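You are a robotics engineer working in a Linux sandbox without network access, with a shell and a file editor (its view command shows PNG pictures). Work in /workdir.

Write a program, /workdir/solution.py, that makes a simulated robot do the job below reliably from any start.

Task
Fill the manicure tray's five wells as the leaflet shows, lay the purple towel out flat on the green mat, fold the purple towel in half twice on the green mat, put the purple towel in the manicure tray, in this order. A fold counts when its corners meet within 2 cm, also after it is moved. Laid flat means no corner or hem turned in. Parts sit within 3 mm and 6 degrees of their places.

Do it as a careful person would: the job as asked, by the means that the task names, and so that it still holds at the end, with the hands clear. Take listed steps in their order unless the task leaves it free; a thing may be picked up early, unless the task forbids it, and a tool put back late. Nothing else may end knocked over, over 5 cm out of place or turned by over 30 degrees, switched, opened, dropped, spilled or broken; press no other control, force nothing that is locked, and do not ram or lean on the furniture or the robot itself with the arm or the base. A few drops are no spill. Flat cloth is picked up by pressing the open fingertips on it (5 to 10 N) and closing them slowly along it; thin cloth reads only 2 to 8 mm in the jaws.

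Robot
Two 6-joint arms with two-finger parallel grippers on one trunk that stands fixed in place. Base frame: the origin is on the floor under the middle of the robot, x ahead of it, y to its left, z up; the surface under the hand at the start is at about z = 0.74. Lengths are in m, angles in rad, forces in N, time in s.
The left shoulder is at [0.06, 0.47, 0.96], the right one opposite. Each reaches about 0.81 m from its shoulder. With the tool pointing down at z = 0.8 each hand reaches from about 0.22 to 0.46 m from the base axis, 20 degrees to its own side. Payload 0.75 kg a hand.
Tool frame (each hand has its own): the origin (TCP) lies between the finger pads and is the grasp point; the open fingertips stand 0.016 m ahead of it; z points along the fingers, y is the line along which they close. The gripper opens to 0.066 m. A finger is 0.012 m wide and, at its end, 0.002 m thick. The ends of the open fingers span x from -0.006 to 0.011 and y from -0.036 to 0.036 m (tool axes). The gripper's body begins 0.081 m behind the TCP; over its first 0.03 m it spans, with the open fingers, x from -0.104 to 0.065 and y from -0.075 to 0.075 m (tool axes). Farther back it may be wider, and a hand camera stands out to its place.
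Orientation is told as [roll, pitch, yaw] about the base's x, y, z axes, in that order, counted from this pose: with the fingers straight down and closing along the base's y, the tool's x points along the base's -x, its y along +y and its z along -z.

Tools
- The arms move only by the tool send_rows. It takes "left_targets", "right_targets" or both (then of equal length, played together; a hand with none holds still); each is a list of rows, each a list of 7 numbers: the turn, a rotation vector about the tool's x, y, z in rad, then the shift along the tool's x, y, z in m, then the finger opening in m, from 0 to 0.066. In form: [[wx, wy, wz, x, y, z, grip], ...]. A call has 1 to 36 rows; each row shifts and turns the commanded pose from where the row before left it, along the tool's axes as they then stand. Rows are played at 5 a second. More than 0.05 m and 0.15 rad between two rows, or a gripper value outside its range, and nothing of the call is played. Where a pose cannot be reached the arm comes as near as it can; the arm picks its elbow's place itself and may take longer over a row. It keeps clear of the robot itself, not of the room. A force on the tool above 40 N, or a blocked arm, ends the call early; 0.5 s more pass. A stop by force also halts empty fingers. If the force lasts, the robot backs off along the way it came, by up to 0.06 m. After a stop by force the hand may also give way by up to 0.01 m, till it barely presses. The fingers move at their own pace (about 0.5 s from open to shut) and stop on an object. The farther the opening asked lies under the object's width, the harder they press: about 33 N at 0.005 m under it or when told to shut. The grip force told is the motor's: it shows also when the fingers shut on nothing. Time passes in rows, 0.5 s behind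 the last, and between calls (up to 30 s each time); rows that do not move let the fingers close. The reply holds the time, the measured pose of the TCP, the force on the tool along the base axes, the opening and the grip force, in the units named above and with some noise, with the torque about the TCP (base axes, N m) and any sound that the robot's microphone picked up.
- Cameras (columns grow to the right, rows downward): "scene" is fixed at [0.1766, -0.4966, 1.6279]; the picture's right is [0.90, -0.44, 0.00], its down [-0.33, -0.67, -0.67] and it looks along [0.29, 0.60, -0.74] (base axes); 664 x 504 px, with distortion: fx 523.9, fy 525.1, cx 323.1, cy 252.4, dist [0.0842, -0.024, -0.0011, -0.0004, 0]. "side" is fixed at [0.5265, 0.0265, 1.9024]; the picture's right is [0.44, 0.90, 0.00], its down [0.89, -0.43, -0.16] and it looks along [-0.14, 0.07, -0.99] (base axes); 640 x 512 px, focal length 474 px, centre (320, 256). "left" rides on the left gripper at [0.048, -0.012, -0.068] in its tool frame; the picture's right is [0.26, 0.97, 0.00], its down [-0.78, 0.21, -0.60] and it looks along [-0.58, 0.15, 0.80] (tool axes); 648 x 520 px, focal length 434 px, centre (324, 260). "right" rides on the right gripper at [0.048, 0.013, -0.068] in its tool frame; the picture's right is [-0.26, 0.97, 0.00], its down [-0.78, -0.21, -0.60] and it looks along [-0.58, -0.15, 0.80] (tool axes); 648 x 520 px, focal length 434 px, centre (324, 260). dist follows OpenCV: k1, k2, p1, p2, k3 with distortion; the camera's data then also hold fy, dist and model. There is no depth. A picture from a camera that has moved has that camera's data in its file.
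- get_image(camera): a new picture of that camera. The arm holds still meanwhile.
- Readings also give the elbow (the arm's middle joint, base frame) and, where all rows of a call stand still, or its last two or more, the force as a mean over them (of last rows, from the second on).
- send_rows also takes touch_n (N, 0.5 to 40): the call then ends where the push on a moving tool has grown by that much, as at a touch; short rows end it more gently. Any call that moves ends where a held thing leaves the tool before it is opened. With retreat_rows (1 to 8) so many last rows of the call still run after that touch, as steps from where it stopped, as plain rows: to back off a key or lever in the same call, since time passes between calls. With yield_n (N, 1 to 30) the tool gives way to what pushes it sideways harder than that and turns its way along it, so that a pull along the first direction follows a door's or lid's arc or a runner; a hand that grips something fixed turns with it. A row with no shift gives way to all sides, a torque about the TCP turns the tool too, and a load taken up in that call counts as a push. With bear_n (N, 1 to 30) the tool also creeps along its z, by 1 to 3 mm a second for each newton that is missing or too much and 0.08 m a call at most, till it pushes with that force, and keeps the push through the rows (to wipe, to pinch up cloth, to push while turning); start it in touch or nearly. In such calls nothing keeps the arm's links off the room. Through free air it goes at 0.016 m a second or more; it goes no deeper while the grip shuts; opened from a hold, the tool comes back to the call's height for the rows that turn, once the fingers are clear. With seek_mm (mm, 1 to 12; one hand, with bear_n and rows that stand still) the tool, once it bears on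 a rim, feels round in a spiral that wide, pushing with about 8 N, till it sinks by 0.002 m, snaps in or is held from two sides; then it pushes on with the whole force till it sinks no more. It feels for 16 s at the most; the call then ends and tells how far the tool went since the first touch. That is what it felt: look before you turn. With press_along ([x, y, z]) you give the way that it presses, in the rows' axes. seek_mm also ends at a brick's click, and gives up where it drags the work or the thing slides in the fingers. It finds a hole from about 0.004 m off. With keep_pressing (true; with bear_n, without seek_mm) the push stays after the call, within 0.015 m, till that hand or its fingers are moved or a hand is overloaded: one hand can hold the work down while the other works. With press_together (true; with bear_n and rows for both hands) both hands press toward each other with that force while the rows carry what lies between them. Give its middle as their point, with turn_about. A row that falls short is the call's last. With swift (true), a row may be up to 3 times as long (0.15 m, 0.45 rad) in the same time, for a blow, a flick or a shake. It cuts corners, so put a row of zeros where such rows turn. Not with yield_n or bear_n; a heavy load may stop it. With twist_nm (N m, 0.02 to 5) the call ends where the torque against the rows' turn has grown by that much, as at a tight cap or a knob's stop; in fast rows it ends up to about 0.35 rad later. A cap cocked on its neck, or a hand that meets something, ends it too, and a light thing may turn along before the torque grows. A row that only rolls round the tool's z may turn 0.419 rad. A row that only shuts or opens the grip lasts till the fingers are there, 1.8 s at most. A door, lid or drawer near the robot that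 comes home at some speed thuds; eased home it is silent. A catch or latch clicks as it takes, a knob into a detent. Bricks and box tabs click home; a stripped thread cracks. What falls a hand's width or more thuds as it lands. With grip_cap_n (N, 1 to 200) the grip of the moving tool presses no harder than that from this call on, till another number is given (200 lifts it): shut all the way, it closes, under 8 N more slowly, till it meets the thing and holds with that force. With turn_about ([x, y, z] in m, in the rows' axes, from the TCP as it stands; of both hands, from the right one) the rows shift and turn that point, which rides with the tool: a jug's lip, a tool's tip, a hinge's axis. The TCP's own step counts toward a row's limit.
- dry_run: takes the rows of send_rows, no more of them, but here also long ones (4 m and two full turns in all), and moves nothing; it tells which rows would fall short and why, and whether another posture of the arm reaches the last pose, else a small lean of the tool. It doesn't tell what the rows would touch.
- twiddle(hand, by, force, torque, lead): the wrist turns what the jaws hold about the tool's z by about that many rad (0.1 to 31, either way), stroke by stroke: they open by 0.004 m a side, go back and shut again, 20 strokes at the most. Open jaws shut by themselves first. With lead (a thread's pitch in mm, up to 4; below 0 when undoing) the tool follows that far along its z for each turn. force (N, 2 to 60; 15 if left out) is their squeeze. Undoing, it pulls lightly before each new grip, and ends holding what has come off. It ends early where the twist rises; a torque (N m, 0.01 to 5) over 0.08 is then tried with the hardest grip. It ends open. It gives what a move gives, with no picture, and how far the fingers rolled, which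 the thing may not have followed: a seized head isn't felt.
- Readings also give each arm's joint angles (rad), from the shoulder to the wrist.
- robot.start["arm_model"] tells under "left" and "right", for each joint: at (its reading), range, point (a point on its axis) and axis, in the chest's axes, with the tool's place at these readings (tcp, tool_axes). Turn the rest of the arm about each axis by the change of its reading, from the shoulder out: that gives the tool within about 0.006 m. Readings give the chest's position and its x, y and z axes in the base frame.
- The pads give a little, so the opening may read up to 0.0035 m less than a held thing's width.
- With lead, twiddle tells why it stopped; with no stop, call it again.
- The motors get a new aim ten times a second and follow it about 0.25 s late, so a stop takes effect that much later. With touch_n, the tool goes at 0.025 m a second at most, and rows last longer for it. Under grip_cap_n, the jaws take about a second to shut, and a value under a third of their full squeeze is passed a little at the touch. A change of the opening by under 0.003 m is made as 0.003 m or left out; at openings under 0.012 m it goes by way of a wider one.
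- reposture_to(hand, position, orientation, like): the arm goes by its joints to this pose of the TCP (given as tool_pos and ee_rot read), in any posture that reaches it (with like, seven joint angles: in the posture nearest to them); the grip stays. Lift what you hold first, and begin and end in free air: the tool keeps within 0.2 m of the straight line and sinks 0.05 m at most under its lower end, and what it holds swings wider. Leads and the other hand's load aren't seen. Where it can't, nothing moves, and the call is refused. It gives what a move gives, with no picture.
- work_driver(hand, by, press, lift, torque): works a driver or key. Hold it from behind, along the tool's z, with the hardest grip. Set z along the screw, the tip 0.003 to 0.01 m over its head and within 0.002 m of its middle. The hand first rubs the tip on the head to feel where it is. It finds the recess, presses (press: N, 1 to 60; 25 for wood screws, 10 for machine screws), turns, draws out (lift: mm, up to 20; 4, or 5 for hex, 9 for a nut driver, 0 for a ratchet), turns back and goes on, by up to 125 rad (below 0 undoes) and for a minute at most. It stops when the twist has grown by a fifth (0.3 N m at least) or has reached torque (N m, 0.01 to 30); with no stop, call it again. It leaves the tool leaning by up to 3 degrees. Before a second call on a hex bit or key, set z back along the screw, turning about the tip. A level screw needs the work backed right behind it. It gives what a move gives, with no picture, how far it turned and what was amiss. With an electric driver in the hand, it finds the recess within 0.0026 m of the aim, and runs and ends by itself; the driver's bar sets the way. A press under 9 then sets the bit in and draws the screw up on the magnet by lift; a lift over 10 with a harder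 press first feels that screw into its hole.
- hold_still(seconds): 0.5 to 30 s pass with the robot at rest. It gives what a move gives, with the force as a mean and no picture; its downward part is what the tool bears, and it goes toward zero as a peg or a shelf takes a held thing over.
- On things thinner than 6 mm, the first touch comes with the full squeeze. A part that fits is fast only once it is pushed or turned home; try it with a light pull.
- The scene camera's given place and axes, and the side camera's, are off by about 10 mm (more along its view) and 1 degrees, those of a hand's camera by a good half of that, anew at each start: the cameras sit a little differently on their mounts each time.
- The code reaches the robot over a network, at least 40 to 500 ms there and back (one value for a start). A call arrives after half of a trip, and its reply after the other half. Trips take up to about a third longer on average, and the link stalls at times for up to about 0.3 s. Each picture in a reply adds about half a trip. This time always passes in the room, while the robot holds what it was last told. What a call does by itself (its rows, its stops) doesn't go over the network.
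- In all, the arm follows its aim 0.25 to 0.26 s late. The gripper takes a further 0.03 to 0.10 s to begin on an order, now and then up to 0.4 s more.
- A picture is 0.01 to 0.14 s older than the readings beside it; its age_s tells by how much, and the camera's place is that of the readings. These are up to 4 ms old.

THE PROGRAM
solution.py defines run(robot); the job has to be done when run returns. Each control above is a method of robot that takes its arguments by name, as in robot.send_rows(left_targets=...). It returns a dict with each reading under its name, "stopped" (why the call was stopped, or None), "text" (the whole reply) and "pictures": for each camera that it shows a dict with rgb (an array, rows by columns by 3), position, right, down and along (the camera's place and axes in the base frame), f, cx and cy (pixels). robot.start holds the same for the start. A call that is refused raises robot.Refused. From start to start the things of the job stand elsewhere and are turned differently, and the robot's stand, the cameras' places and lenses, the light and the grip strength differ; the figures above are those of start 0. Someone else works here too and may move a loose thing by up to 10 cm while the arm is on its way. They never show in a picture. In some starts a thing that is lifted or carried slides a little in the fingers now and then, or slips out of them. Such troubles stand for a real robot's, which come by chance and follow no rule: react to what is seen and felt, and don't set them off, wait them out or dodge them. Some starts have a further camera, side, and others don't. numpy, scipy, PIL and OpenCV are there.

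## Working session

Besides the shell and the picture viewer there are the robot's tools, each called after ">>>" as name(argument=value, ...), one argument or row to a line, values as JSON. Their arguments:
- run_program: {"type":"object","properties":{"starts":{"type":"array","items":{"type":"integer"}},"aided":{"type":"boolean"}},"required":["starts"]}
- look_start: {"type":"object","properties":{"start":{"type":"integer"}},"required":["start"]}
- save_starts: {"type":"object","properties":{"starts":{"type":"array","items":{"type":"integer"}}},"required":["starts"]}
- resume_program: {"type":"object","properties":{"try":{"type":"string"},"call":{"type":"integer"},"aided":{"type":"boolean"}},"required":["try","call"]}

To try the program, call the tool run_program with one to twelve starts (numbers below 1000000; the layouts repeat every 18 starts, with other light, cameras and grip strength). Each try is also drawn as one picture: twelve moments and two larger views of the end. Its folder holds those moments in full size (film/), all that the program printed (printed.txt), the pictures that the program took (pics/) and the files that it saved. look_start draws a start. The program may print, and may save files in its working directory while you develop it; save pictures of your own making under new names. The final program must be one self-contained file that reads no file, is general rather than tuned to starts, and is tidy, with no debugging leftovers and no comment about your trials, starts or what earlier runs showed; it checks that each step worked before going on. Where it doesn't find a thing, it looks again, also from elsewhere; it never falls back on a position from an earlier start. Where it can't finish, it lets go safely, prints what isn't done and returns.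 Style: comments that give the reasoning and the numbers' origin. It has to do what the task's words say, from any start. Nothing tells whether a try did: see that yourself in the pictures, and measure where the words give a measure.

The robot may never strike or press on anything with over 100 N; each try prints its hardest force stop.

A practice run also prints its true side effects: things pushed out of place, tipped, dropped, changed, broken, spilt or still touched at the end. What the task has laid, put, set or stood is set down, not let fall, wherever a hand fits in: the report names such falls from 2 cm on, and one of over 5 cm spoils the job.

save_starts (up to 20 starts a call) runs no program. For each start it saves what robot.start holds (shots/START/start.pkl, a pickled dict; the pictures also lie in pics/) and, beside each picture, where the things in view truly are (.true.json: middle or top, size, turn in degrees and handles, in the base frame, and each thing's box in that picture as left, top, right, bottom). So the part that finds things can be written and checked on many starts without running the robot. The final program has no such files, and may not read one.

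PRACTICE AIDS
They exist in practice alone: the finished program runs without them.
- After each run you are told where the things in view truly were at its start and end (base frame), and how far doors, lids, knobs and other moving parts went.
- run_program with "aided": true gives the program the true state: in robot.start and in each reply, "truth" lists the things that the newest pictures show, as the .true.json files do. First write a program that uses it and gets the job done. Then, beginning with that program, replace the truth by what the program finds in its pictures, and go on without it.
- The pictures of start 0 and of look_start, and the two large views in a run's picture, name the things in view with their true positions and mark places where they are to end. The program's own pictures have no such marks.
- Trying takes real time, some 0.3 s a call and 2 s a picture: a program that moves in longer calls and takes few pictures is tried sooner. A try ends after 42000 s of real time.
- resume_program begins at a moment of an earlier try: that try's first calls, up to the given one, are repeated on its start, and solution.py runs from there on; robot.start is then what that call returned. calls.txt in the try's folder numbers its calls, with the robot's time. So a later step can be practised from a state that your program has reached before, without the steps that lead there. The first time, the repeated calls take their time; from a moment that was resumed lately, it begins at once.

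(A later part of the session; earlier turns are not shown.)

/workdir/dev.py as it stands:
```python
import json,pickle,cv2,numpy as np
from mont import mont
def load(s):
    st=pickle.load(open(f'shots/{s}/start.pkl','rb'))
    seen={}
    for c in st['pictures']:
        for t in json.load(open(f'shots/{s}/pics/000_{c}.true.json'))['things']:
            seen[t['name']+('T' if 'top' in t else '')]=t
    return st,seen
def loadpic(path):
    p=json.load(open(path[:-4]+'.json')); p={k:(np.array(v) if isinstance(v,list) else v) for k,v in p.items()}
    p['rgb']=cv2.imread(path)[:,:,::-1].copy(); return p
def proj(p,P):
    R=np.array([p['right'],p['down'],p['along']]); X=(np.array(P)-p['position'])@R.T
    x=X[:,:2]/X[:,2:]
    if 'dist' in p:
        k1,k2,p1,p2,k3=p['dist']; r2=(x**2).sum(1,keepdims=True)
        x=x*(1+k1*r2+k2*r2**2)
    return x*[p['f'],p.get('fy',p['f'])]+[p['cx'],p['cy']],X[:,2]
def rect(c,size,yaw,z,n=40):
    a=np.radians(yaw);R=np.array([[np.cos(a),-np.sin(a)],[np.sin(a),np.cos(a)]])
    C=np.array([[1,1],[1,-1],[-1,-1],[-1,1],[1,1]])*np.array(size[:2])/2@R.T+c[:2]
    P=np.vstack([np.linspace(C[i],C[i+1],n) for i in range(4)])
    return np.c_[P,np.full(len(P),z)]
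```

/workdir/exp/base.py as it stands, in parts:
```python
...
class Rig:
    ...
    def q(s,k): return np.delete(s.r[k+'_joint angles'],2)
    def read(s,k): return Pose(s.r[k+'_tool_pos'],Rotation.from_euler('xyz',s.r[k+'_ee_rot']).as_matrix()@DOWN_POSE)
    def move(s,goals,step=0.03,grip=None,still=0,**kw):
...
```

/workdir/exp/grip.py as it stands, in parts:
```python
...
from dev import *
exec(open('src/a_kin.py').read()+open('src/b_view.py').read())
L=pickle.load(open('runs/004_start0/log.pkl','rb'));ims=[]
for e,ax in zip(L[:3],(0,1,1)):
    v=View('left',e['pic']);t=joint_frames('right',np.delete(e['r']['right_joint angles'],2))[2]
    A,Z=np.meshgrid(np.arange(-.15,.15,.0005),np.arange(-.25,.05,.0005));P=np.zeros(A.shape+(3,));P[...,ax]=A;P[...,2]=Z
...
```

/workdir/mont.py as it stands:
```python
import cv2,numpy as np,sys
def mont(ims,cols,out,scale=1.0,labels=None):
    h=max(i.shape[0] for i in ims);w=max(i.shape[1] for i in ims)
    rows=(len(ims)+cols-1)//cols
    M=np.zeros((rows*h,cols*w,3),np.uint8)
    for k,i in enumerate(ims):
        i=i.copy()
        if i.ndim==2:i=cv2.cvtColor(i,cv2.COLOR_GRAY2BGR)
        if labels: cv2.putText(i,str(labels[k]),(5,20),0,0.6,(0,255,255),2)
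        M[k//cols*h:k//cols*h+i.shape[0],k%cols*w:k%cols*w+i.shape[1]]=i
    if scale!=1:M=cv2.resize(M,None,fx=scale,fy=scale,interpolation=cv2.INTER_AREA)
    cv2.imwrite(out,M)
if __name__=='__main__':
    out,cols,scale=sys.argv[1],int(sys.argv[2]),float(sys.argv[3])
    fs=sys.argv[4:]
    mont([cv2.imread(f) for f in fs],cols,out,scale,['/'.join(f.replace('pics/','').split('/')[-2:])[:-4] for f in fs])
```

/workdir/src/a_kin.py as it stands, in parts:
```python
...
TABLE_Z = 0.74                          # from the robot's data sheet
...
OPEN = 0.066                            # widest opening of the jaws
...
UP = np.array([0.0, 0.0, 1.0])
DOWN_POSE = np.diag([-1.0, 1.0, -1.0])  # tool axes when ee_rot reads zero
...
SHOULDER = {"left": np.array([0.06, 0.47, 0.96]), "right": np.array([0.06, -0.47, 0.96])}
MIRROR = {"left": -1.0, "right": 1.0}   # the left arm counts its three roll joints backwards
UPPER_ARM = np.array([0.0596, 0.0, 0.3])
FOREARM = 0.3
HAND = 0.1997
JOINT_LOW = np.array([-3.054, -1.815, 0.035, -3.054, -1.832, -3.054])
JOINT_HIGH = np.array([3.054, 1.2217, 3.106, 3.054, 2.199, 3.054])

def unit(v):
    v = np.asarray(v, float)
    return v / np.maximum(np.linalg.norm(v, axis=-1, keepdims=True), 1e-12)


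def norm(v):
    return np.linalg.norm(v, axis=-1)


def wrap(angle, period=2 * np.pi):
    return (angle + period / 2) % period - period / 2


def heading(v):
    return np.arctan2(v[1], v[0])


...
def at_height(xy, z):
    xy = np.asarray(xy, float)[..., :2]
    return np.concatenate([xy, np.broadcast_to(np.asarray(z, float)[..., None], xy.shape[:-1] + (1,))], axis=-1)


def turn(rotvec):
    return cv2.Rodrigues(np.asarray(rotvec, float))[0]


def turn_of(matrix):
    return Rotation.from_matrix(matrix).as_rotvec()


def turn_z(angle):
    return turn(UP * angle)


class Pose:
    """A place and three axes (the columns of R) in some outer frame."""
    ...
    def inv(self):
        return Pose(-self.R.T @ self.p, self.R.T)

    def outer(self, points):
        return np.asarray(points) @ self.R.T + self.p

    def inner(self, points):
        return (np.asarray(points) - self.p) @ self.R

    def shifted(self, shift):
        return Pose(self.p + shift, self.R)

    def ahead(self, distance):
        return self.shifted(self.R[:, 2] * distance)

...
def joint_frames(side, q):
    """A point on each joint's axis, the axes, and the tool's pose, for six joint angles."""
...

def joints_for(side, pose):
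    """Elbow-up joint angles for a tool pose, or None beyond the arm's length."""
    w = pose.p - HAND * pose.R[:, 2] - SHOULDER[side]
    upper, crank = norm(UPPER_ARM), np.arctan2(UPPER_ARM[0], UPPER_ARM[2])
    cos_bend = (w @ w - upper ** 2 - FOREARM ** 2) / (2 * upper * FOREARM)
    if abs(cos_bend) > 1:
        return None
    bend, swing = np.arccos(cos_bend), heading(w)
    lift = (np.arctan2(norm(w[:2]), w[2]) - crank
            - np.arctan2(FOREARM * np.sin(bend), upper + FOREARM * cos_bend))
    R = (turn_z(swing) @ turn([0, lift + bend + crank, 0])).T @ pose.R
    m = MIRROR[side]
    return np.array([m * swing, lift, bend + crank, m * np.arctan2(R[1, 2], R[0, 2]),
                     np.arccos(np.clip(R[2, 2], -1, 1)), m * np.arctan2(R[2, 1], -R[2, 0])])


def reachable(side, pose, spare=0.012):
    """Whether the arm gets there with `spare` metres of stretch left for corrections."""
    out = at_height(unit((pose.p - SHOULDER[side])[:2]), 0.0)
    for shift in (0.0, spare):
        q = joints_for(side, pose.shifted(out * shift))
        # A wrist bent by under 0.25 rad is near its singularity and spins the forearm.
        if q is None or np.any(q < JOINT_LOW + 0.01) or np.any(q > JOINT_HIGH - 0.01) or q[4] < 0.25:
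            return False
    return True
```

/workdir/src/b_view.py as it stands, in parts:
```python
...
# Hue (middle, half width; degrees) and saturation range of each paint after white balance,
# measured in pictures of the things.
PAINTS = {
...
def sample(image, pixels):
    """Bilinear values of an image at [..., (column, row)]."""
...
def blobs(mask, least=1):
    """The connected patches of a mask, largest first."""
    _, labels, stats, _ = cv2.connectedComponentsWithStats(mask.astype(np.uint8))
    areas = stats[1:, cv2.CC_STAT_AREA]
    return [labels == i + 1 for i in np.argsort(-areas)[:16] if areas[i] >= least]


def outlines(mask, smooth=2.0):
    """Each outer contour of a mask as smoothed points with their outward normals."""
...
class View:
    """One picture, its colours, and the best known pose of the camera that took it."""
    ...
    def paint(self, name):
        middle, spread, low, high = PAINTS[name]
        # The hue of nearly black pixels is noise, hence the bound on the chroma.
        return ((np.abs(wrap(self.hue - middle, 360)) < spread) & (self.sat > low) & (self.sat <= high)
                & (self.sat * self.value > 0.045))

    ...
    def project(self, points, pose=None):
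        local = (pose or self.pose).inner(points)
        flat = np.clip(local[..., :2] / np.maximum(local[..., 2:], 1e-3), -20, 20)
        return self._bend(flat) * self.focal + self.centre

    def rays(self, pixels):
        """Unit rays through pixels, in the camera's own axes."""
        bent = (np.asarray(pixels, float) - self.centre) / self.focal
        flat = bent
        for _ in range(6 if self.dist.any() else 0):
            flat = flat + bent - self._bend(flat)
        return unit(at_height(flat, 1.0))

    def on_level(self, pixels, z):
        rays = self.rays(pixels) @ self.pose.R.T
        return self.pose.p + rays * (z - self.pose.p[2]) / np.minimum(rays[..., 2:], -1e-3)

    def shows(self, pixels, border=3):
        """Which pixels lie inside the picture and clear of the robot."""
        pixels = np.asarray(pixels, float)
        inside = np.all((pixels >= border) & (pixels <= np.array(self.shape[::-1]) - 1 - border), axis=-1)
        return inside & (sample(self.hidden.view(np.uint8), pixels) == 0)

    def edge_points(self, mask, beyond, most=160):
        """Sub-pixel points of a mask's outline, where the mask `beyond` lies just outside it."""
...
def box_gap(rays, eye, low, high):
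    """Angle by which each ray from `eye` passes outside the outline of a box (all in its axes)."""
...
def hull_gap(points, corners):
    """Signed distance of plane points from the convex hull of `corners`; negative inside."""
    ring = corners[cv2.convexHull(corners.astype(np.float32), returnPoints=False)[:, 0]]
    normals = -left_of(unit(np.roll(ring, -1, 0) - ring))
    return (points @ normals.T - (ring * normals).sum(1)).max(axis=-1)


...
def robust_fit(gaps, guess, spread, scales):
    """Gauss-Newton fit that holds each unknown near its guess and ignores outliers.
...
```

View /workdir/v/a.png

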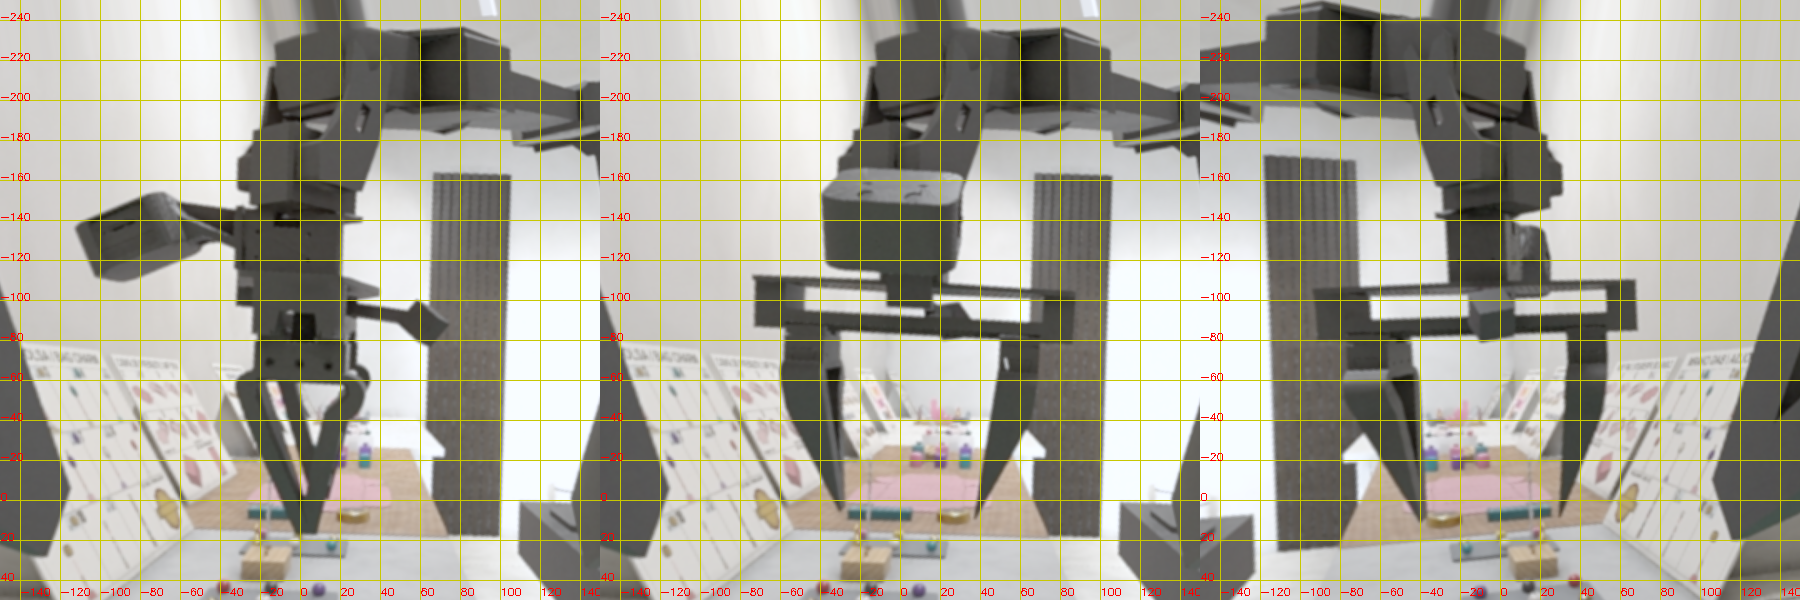

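```bash
cd /workdir; python3 - <<'E'
s=open('src/a_kin.py').read()
s=s[:s.index("def joints_for")]+'''def joints_for(side, pose):
    """Elbow-up joint angles for a tool pose; beyond the arm's length, those of the straight arm."""
    w = pose.p - HAND * pose.R[:, 2] - SHOULDER[side]
    upper, crank = norm(UPPER_ARM), np.arctan2(UPPER_ARM[0], UPPER_ARM[2])
    cos_bend = np.clip((w @ w - upper ** 2 - FOREARM ** 2) / (2 * upper * FOREARM), -1, 1)
    bend, swing = np.arccos(cos_bend), heading(w)
    lift = (np.arctan2(norm(w[:2]), w[2]) - crank
            - np.arctan2(FOREARM * np.sin(bend), upper + FOREARM * cos_bend))
    R = (turn_z(swing) @ turn([0, lift + bend + crank, 0])).T @ pose.R
    m = MIRROR[side]
    return np.array([m * swing, lift, bend + crank, m * np.arctan2(R[1, 2], R[0, 2]),
                     np.arccos(np.clip(R[2, 2], -1, 1)), m * np.arctan2(R[2, 1], -R[2, 0])])


def outward(side, point):
    """The level direction in which the arm stretches to get to a point."""
    return at_height(unit(np.asarray(point)[:2] - SHOULDER[side][:2]), 0.0)


def reachable(side, pose, spare=0.012):
    """Whether the arm gets there with `spare` metres of stretch left for corrections."""
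    q = joints_for(side, pose.shifted(outward(side, pose.p) * spare))
    return bool(np.all(q > JOINT_LOW) and np.all(q < JOINT_HIGH))


def within_reach(side, pose):
    """The pose itself, or the one that the arm takes with its joints held inside their ranges."""
    q = joints_for(side, pose)
    held = np.clip(q, JOINT_LOW, JOINT_HIGH)
    if np.array_equal(q, held):
        return pose
    for back in np.arange(0.001, 0.03, 0.001):
        nearer = pose.shifted(-outward(side, pose.p) * back)
        if reachable(side, nearer, 0.0):
            return nearer
    return joint_frames(side, held)[2]
'''
s=s.replace('''JOINT_LOW = np.array([-3.054, -1.815, 0.035, -3.054, -1.832, -3.054])
JOINT_HIGH = np.array([3.054, 1.2217, 3.106, 3.054, 2.199, 3.054])''','''# The elbow (straight at 0.2) and the wrist (straight at 0) are kept bent, off their singularities.
JOINT_LOW = np.array([-3.0, -1.78, 0.30, -3.0, 0.22, -3.0])
JOINT_HIGH = np.array([3.0, 1.205, 3.05, 3.0, 2.17, 3.0])''')
s=s.replace('''    def ahead(self''','''    def nudged(self, twist):
        """Turned by twist[:3] about its own origin and shifted by twist[3:], both in outer axes."""
        return Pose(self.p + twist[3:], turn(twist[:3]) @ self.R)

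    def twist_to(self, other):
        return np.r_[turn_of(other.R @ self.R.T), other.p - self.p]

    def ahead(self''')
open('src/a_kin.py','w').write(s)
E
cat > src/c_calib.py <<'E'


# ======================================================================================
# Calibration: where the hands and the cameras truly are
# ======================================================================================

# The mat and the tray serve as calibration targets. Sizes measured in pictures; the tray's
# x axis points to its row of wells.
LANDMARKS = {"mat": np.array([0.369, 0.469, 0.003]), "tray": np.array([0.276, 0.256, 0.022])}

# Cross sections of a finger in mm (z, x from, x to, y from, y to; y counts outward from the
# jaw's face), fitted to the fingers' outline in the hand cameras.
FINGER = np.array([[16, -1.8, 8.2, 0.1, 1.7], [-24, -14.1, 16.8, 3.2, 18.1], [-33, -18, 27, 4, 23],
                   [-45, -24, 31, 5, 25], [-55, -24, 29, 5, 26], [-81, -22, 22, 5, 26]]) / 1000
FINGER_MIDDLE = 0.003   # the fingertips' middle lies this far along the tool's x

# One standard deviation of each thing that may be wrong with an arm's readings. Together they
# give the few millimetres and 2 to 6 degrees that the data sheet names.
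ARM_SPREAD = np.r_[0.015, 0.008, 0.01, 0.05, 0.03, 0.06,      # joint zeros, rad
                   1e-4, 0.0007, 0.002, 0.006, 0.01, 0.02,    # sag, rad per N m
                   [0.004] * 6,                               # gear ratios
                   [0.008] * 3, [0.002] * 3,                  # turn and place of the hand on the wrist
                   [0.005] * 3]                               # place of the shoulder
FIXED_CAMERA_SPREAD = np.r_[[0.02] * 3, [0.015] * 3]
PLAY_SPREAD = np.r_[[0.0015] * 3, [0.0004] * 3]               # what no model foresees, per picture
UNKNOWN_PLACE = np.array([0.05, 0.05, 0.2])
EDGE_NOISE = 2.0    # pixels; generous, because neighbouring edge points err together


def finger_corners(sections, width, sign):
    return np.array([[x, sign * (y + width / 2), z] for z, x0, x1, y0, y1 in sections
                     for x in (x0, x1) for y in (y0, y1)])


def fit_camera_mount(views, told_mount):
    """The camera's pose in the tool frame, from the outline of the open fingers."""
    # Across pictures the background averages out, while the black fingers stay put.
    bright = np.mean([view.value for view in views], axis=0)
    dark = bright < 0.55 * np.median(bright[:100])
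    points, normals = (np.vstack(part) for part in zip(*[outlines(b)[0] for b in blobs(dark, 3000)[:2]]))
    steps = np.arange(-4.0, 4.01, 0.5)
    profile = sample(bright, points[:, None] + steps[:, None] * normals[:, None])
    rise = profile[:, -1:] - profile[:, :1]
    inside = np.clip((profile[:, -1:] - profile) / (np.abs(rise) + 1e-6), 0, 1)
    points = points + normals * (steps[0] - 0.25 + 0.5 * inside.sum(1))[:, None]
    points = points[views[0].shows(points, 6) & (rise[:, 0] > 0.1) & (points[:, 1] < 400)][::2]
    wedge = [FINGER[0], FINGER[0] + 1.3 * (FINGER[1] - FINGER[0])]   # the straight part that shows

    def gaps(twist):
        return np.min([hull_gap(points, views[0].project(finger_corners(wedge, OPEN, sign), told_mount.nudged(twist)))
                       for sign in (-1, 1)], axis=0) / EDGE_NOISE

    twist, _ = robust_fit(gaps, np.zeros(6), [0.006] * 3 + [0.007] * 3, [40, 30, 20, 10, 5, 3, 2, 1, 1, 0.7])
    return told_mount.nudged(twist)


def gravity_torques(points, axes, tool):
    """Rough weight torque on each joint; the masses need only be in proportion."""
    masses = ((1, 0.8, (points[1] + points[2]) / 2), (2, 0.7, (points[2] + points[3]) / 2),
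              (4, 0.3, tool.outer([0, 0, -0.16])), (5, 0.5, tool.outer([-0.015, 0, -0.1])))
    torques = np.zeros(6)
    for last, mass, centre in masses:
        arms = centre - points
        torques[:last + 1] += 9.81 * mass * (axes[:, 1] * arms[:, 0] - axes[:, 0] * arms[:, 1])[:last + 1]
    return torques


class Calibration:
    """A running least-squares estimate of the arms' errors, the fixed cameras and the landmarks."""

    def __init__(self, start):
        spreads = {name: ARM_SPREAD if name in SHOULDER else FIXED_CAMERA_SPREAD for name in start["pictures"]}
        spreads.update({name: UNKNOWN_PLACE for name in LANDMARKS})
        ends = np.cumsum([len(spread) for spread in spreads.values()])
        self.slot = {name: slice(end - len(spreads[name]), end) for name, end in zip(spreads, ends)}
        self.x = np.zeros(ends[-1])
        self.cov = np.diag(np.concatenate(list(spreads.values())) ** 2)
        self.told_mount = {side: read_pose(start, side).inv() @ View(side, start["pictures"][side]).told
                           for side in SHOULDER}
        self.mount = dict(self.told_mount)

    def frame(self, landmark, x=None):
        place = (self.x if x is None else x)[self.slot[landmark]]
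        return Pose(at_height(place, TABLE_Z), turn_z(place[2]))

    def put(self, landmark, place):
        """Start a landmark afresh from a rough (x, y, yaw)."""
        self.x[self.slot[landmark]] = place
        self.loosen(landmark, UNKNOWN_PLACE)

    def loosen(self, name, spread):
        self.cov[self.slot[name], self.slot[name]] += np.diag(np.square(spread))

    def true_tool(self, side, read, joints, x=None):
        """Where the tool is, given where it is read."""
        e = (self.x if x is None else x)[self.slot[side]]
        points, axes, plain = joint_frames(side, joints)
        bent = joints + e[:6] + e[6:12] * gravity_torques(points, axes, plain) + e[12:18] * joints
        tool = joint_frames(side, bent)[2] @ plain.inv() @ read @ Pose(e[21:24], turn(e[18:21]))
        return tool.shifted(e[24:27])

    def reading_for(self, side, tool):
        """The inverse of true_tool."""
        read = tool
        for _ in range(3):
            read = read @ self.true_tool(side, read, joints_for(side, read)).inv() @ tool
        return read

    def camera_pose(self, view, x=None):
        name = view.camera
        if name not in SHOULDER:
            return view.told.nudged((self.x if x is None else x)[self.slot[name]])
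        return self.true_tool(name, view.told @ self.told_mount[name].inv(), view.joints, x) @ self.mount[name]

    def _slopes(self, view):
        """The camera's twist for a unit change of each unknown."""
        slopes = np.zeros((len(self.x), 6))
        if view.camera not in SHOULDER:
            slopes[self.slot[view.camera]] = np.eye(6)
            return slopes
        points, axes, tool = joint_frames(view.camera, view.joints)
        by_joint = np.c_[axes, np.cross(axes, view.pose.p - points)]
        still = np.zeros((3, 3))
        slopes[self.slot[view.camera]] = np.vstack([
            by_joint, by_joint * gravity_torques(points, axes, tool)[:, None], by_joint * view.joints[:, None],
            np.c_[tool.R.T, np.cross(tool.R.T, view.pose.p - tool.p)], np.c_[still, tool.R.T], np.c_[still, np.eye(3)]])
        return slopes

    def gaps(self, view, landmark, pose=None, x=None):
        """Pixels by which a view's edge points miss a landmark's outline."""
        eye = self.frame(landmark, x).inv() @ (pose or view.pose)
        size = LANDMARKS[landmark]
        return view.f * box_gap(view.marks[landmark] @ eye.R.T, eye.p, size * [-0.5, -0.5, 0], size * [0.5, 0.5, 1])

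    def adjust(self, views, scales, learn=True):
        """Fit all unknowns to the views' landmark edges; `scales` as in robust_fit.

        Each view also gets a little play of its own, which is eliminated before each solve.
        With `learn` the result becomes the prior for later views.
        """
        x, prior = self.x.copy(), np.linalg.inv(self.cov)
        play = np.zeros((len(views), 6))
        for scale in scales:
            normal, pull, own = prior.copy(), prior @ (self.x - x), []
            for view, twist in zip(views, play):
                view.pose = self.camera_pose(view, x).nudged(twist)
                slopes = self._slopes(view)
                own_normal, own_pull, link = np.diag(PLAY_SPREAD ** -2), -twist / PLAY_SPREAD ** 2, 0 * slopes
                for landmark in view.marks:
                    gaps = self.gaps(view, landmark, x=x)
                    rates = np.array([self.gaps(view, landmark, view.pose.nudged(step), x) - gaps
                                      for step in np.eye(6) * 1e-5]) / 1e-5
                    weighted = rates / (EDGE_NOISE * (1 + (gaps / scale) ** 2)) ** 2
                    square, miss = weighted @ rates.T, weighted @ gaps
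                    both = slopes.copy()   # moving the landmark is the same as moving the camera back
                    both[self.slot[landmark]] = -np.array([
                        [0, 0, 0, 1, 0, 0], [0, 0, 0, 0, 1, 0],
                        [*UP, *np.cross(UP, view.pose.p - self.frame(landmark, x).p)]])
                    normal += both @ square @ both.T
                    pull -= both @ miss
                    own_normal, own_pull, link = own_normal + square, own_pull - miss, link + both @ square
                own_cov = np.linalg.inv(own_normal)
                normal -= link @ own_cov @ link.T
                pull -= link @ own_cov @ own_pull
                own.append((own_cov, own_pull, link))
            step = np.linalg.solve(normal, pull)
            x += step
            play += [own_cov @ (own_pull - link.T @ step) for own_cov, own_pull, link in own]
        for view, twist in zip(views, play):
            view.pose = self.camera_pose(view, x).nudged(twist)
        if learn:
            self.x, self.cov = x, np.linalg.inv(normal)
        return x


def read_pose(reply, side):
    return Pose(reply[side + "_tool_pos"], Rotation.from_euler("xyz", reply[side + "_ee_rot"]).as_matrix() @ DOWN_POSE)


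def read_joints(reply, side):
    return np.delete(reply[side + "_joint angles"], 2)   # the third of the seven is a dummy


def bare_table(view):
    return (view.sat < 0.19) & (view.value > 0.25)


def mark_landmark(view, landmark, frame, slack):
    """Note in the view the rays along the outline of a landmark that lies within `slack` of `frame`."""
    size = LANDMARKS[landmark]
    mask = np.zeros(view.shape, bool)
    for patch in blobs(view.paint("green" if landmark == "mat" else "wood") & ~view.hidden, 200):
        spots = frame.inner(view.on_level(np.argwhere(patch)[::15, ::-1], TABLE_Z + size[2] / 2))
        if np.mean(np.all(np.abs(spots[:, :2]) < size[:2] / 2 + slack, axis=1)) > 0.6:
            mask |= patch
    points = view.edge_points(mask, bare_table(view) if landmark == "mat" else bare_table(view) | view.paint("green"))
    view.marks.pop(landmark, None)
    if len(points) >= 20:
        view.marks[landmark] = view.rays(points)


class Grid:
    """A map of part of the table, seen from above; rows run along x, columns along y."""

    def __init__(self, low, high, cell):
        self.low, self.cell = np.asarray(low, float)[:2], cell
        self.xy = np.stack(np.meshgrid(np.arange(low[0], high[0], cell), np.arange(low[1], high[1], cell),
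                                       indexing="ij"), axis=-1)
        self.shape = self.xy.shape[:2]

    def cells(self, xy):
        """(column, row) of points, as `sample` and OpenCV take them."""
        return ((np.asarray(xy)[..., :2] - self.low) / self.cell)[..., ::-1]

    def points(self, cells):
        return np.asarray(cells)[..., ::-1] * self.cell + self.low


WORK_AREA = ((0.12, -0.75), (0.92, 0.9))   # all of the table that either arm can reach


def search_landmark(views, landmark):
    """Rough (x, y, yaw) of the mat or the tray anywhere in the work area, or None."""
    size, grid = LANDMARKS[landmark], Grid(*WORK_AREA, 0.005)
    votes, seen = np.zeros(grid.shape), np.zeros(grid.shape)
    for view in views:
        pixels = view.project(at_height(grid.xy, TABLE_Z + size[2] * 0.7))
        vote = view.paint("green" if landmark == "mat" else "wood").astype(float) - bare_table(view)
        vote = sample(vote, pixels) * view.shows(pixels)
        votes, seen = votes + vote, seen + np.abs(vote)
    votes = (votes / np.maximum(seen, 1)).astype(np.float32)
    offsets = Grid((-0.35, -0.35), (0.3525, 0.3525), grid.cell).xy
    best = (0.45, None)   # a clear view of the real thing scores near 1
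    for yaw in np.radians(np.arange(-90, 90, 3)):
        beyond = (np.abs(offsets @ turn_z(yaw)[:2, :2]) - size[:2] / 2).max(axis=-1)
        inside, rim = beyond < 0, (beyond >= 0) & (beyond < 0.025)
        score = cv2.filter2D(votes, -1, (0.7 * inside / inside.sum() - 0.3 * rim / rim.sum()).astype(np.float32),
                             borderType=cv2.BORDER_CONSTANT)
        if score.max() > best[0]:
            best = (score.max(), np.r_[grid.xy.reshape(-1, 2)[score.argmax()], yaw])
    return best[1]
E
sed -i 's|        self.width = None .*|        self.marks = {}                            # rays along the landmarks'"'"' outlines|' src/b_view.py
cat > exp/wall.py <<'E'
import sys; sys.path.insert(0,'.')
from dev import *
exec(open('src/a_kin.py').read()+open('src/b_view.py').read()+open('src/c_calib.py').read())
np.set_printoptions(precision=3,suppress=True)
ims=[]
for s in range(20):
    st,T=load(s);vs=[View(c,p) for c,p in st['pictures'].items() if c!='side']
    m=search_landmark(vs,'mat');t=search_landmark(vs,'tray')
    print(s,m-np.r_[T['green matT']['top'][:2],0],t if t is None else np.r_[t[:2]-T['manicure tray']['centre'][:2],wrap(t[2]-np.radians(T['manicure tray']['yaw']),np.pi/2)])
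    if s in(2,4,9,10,13,11):
        v=vs[0];cal=Calibration(st);m=np.r_[T['green matT']['top'][:2],0];cal.x[cal.slot['mat']]=m;cal.cov[cal.slot['mat'],cal.slot['mat']]*=1e-6
        mark_landmark(v,'mat',cal.frame('mat'),.05);cal.adjust([v],[20,10,5,3,2,1]);im=st['pictures']['scene']['rgb'][:,:,::-1].copy()
        def line(a,b,c):
            for q in v.project(np.linspace(a,b,30)+m): cv2.circle(im,tuple(q.astype(int).tolist()),1,c,-1)
        line([-.222,.56,.74],[.43,.56,.74],(0,0,255));line([-.222,.56,.74],[-.222,-.7,.74],(0,0,255));line([.43,.56,.74],[.43,-.7,.74],(0,0,255))
        line([.43,.56,.74],[.43,.56,1.2],(0,0,255));line([.48,.61,.74],[.48,.61,1.2],(255,0,0));line([.53,.66,.74],[.53,.66,1.2],(0,255,0))
        ims.append(im[:330])
mont(ims,3,'v/a.png')
E
time python3 exp/wall.py
```

```text
0 [0.014 0.02  0.105] [0.011 0.089 0.035]
1 [-0.006  0.01   0.   ] [-0.004 -0.013  0.   ]
2 [-0.001  0.     0.   ] [-0.005 -0.005  0.017]
3 [ 0.009  0.005 -0.052] [ 0.021 -0.025  0.   ]
4 [ 0.009 -0.025  0.   ] [ 0.007 -0.042 -0.017]
5 [ 0.004  0.    -0.052] [-0.009 -0.055  0.052]
6 [-0.001  0.     0.   ] [-0.002 -0.005 -0.017]
7 [-0.016  0.005  0.   ] [-0.021 -0.001 -0.017]
8 [-0.011 -0.025  0.   ] [-0.016 -0.042  0.035]
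9 [ 0.019  0.    -0.052] [ 0.037 -0.017 -0.017]
10 [-0.011  0.01   0.   ] [-0.015  0.036 -0.035]
11 [0.004 0.    0.   ] [ 0.01  -0.023 -0.052]
12 [ 0.004 -0.02   0.   ] [ 0.014 -0.008 -0.052]
13 [ 0.009 -0.025  0.   ] [0.009 0.005 0.017]
14 [0.004 0.015 0.052] [0.028 0.014 0.017]
15 [ 0.024 -0.025  0.052] [ 0.013  0.062 -0.017]
16 [-0.021  0.01   0.052] [-0.015  0.012  0.052]
17 [-0.051  0.     0.   ] [-0.066 -0.003  0.017]
18 [-0.051 -0.005  0.   ] [-0.059 -0.021  0.087]
19 [-0.011  0.015  0.   ] [-0.014  0.032  0.052]
real	0m11.746s
user	0m11.621s
sys	0m0.153s
```

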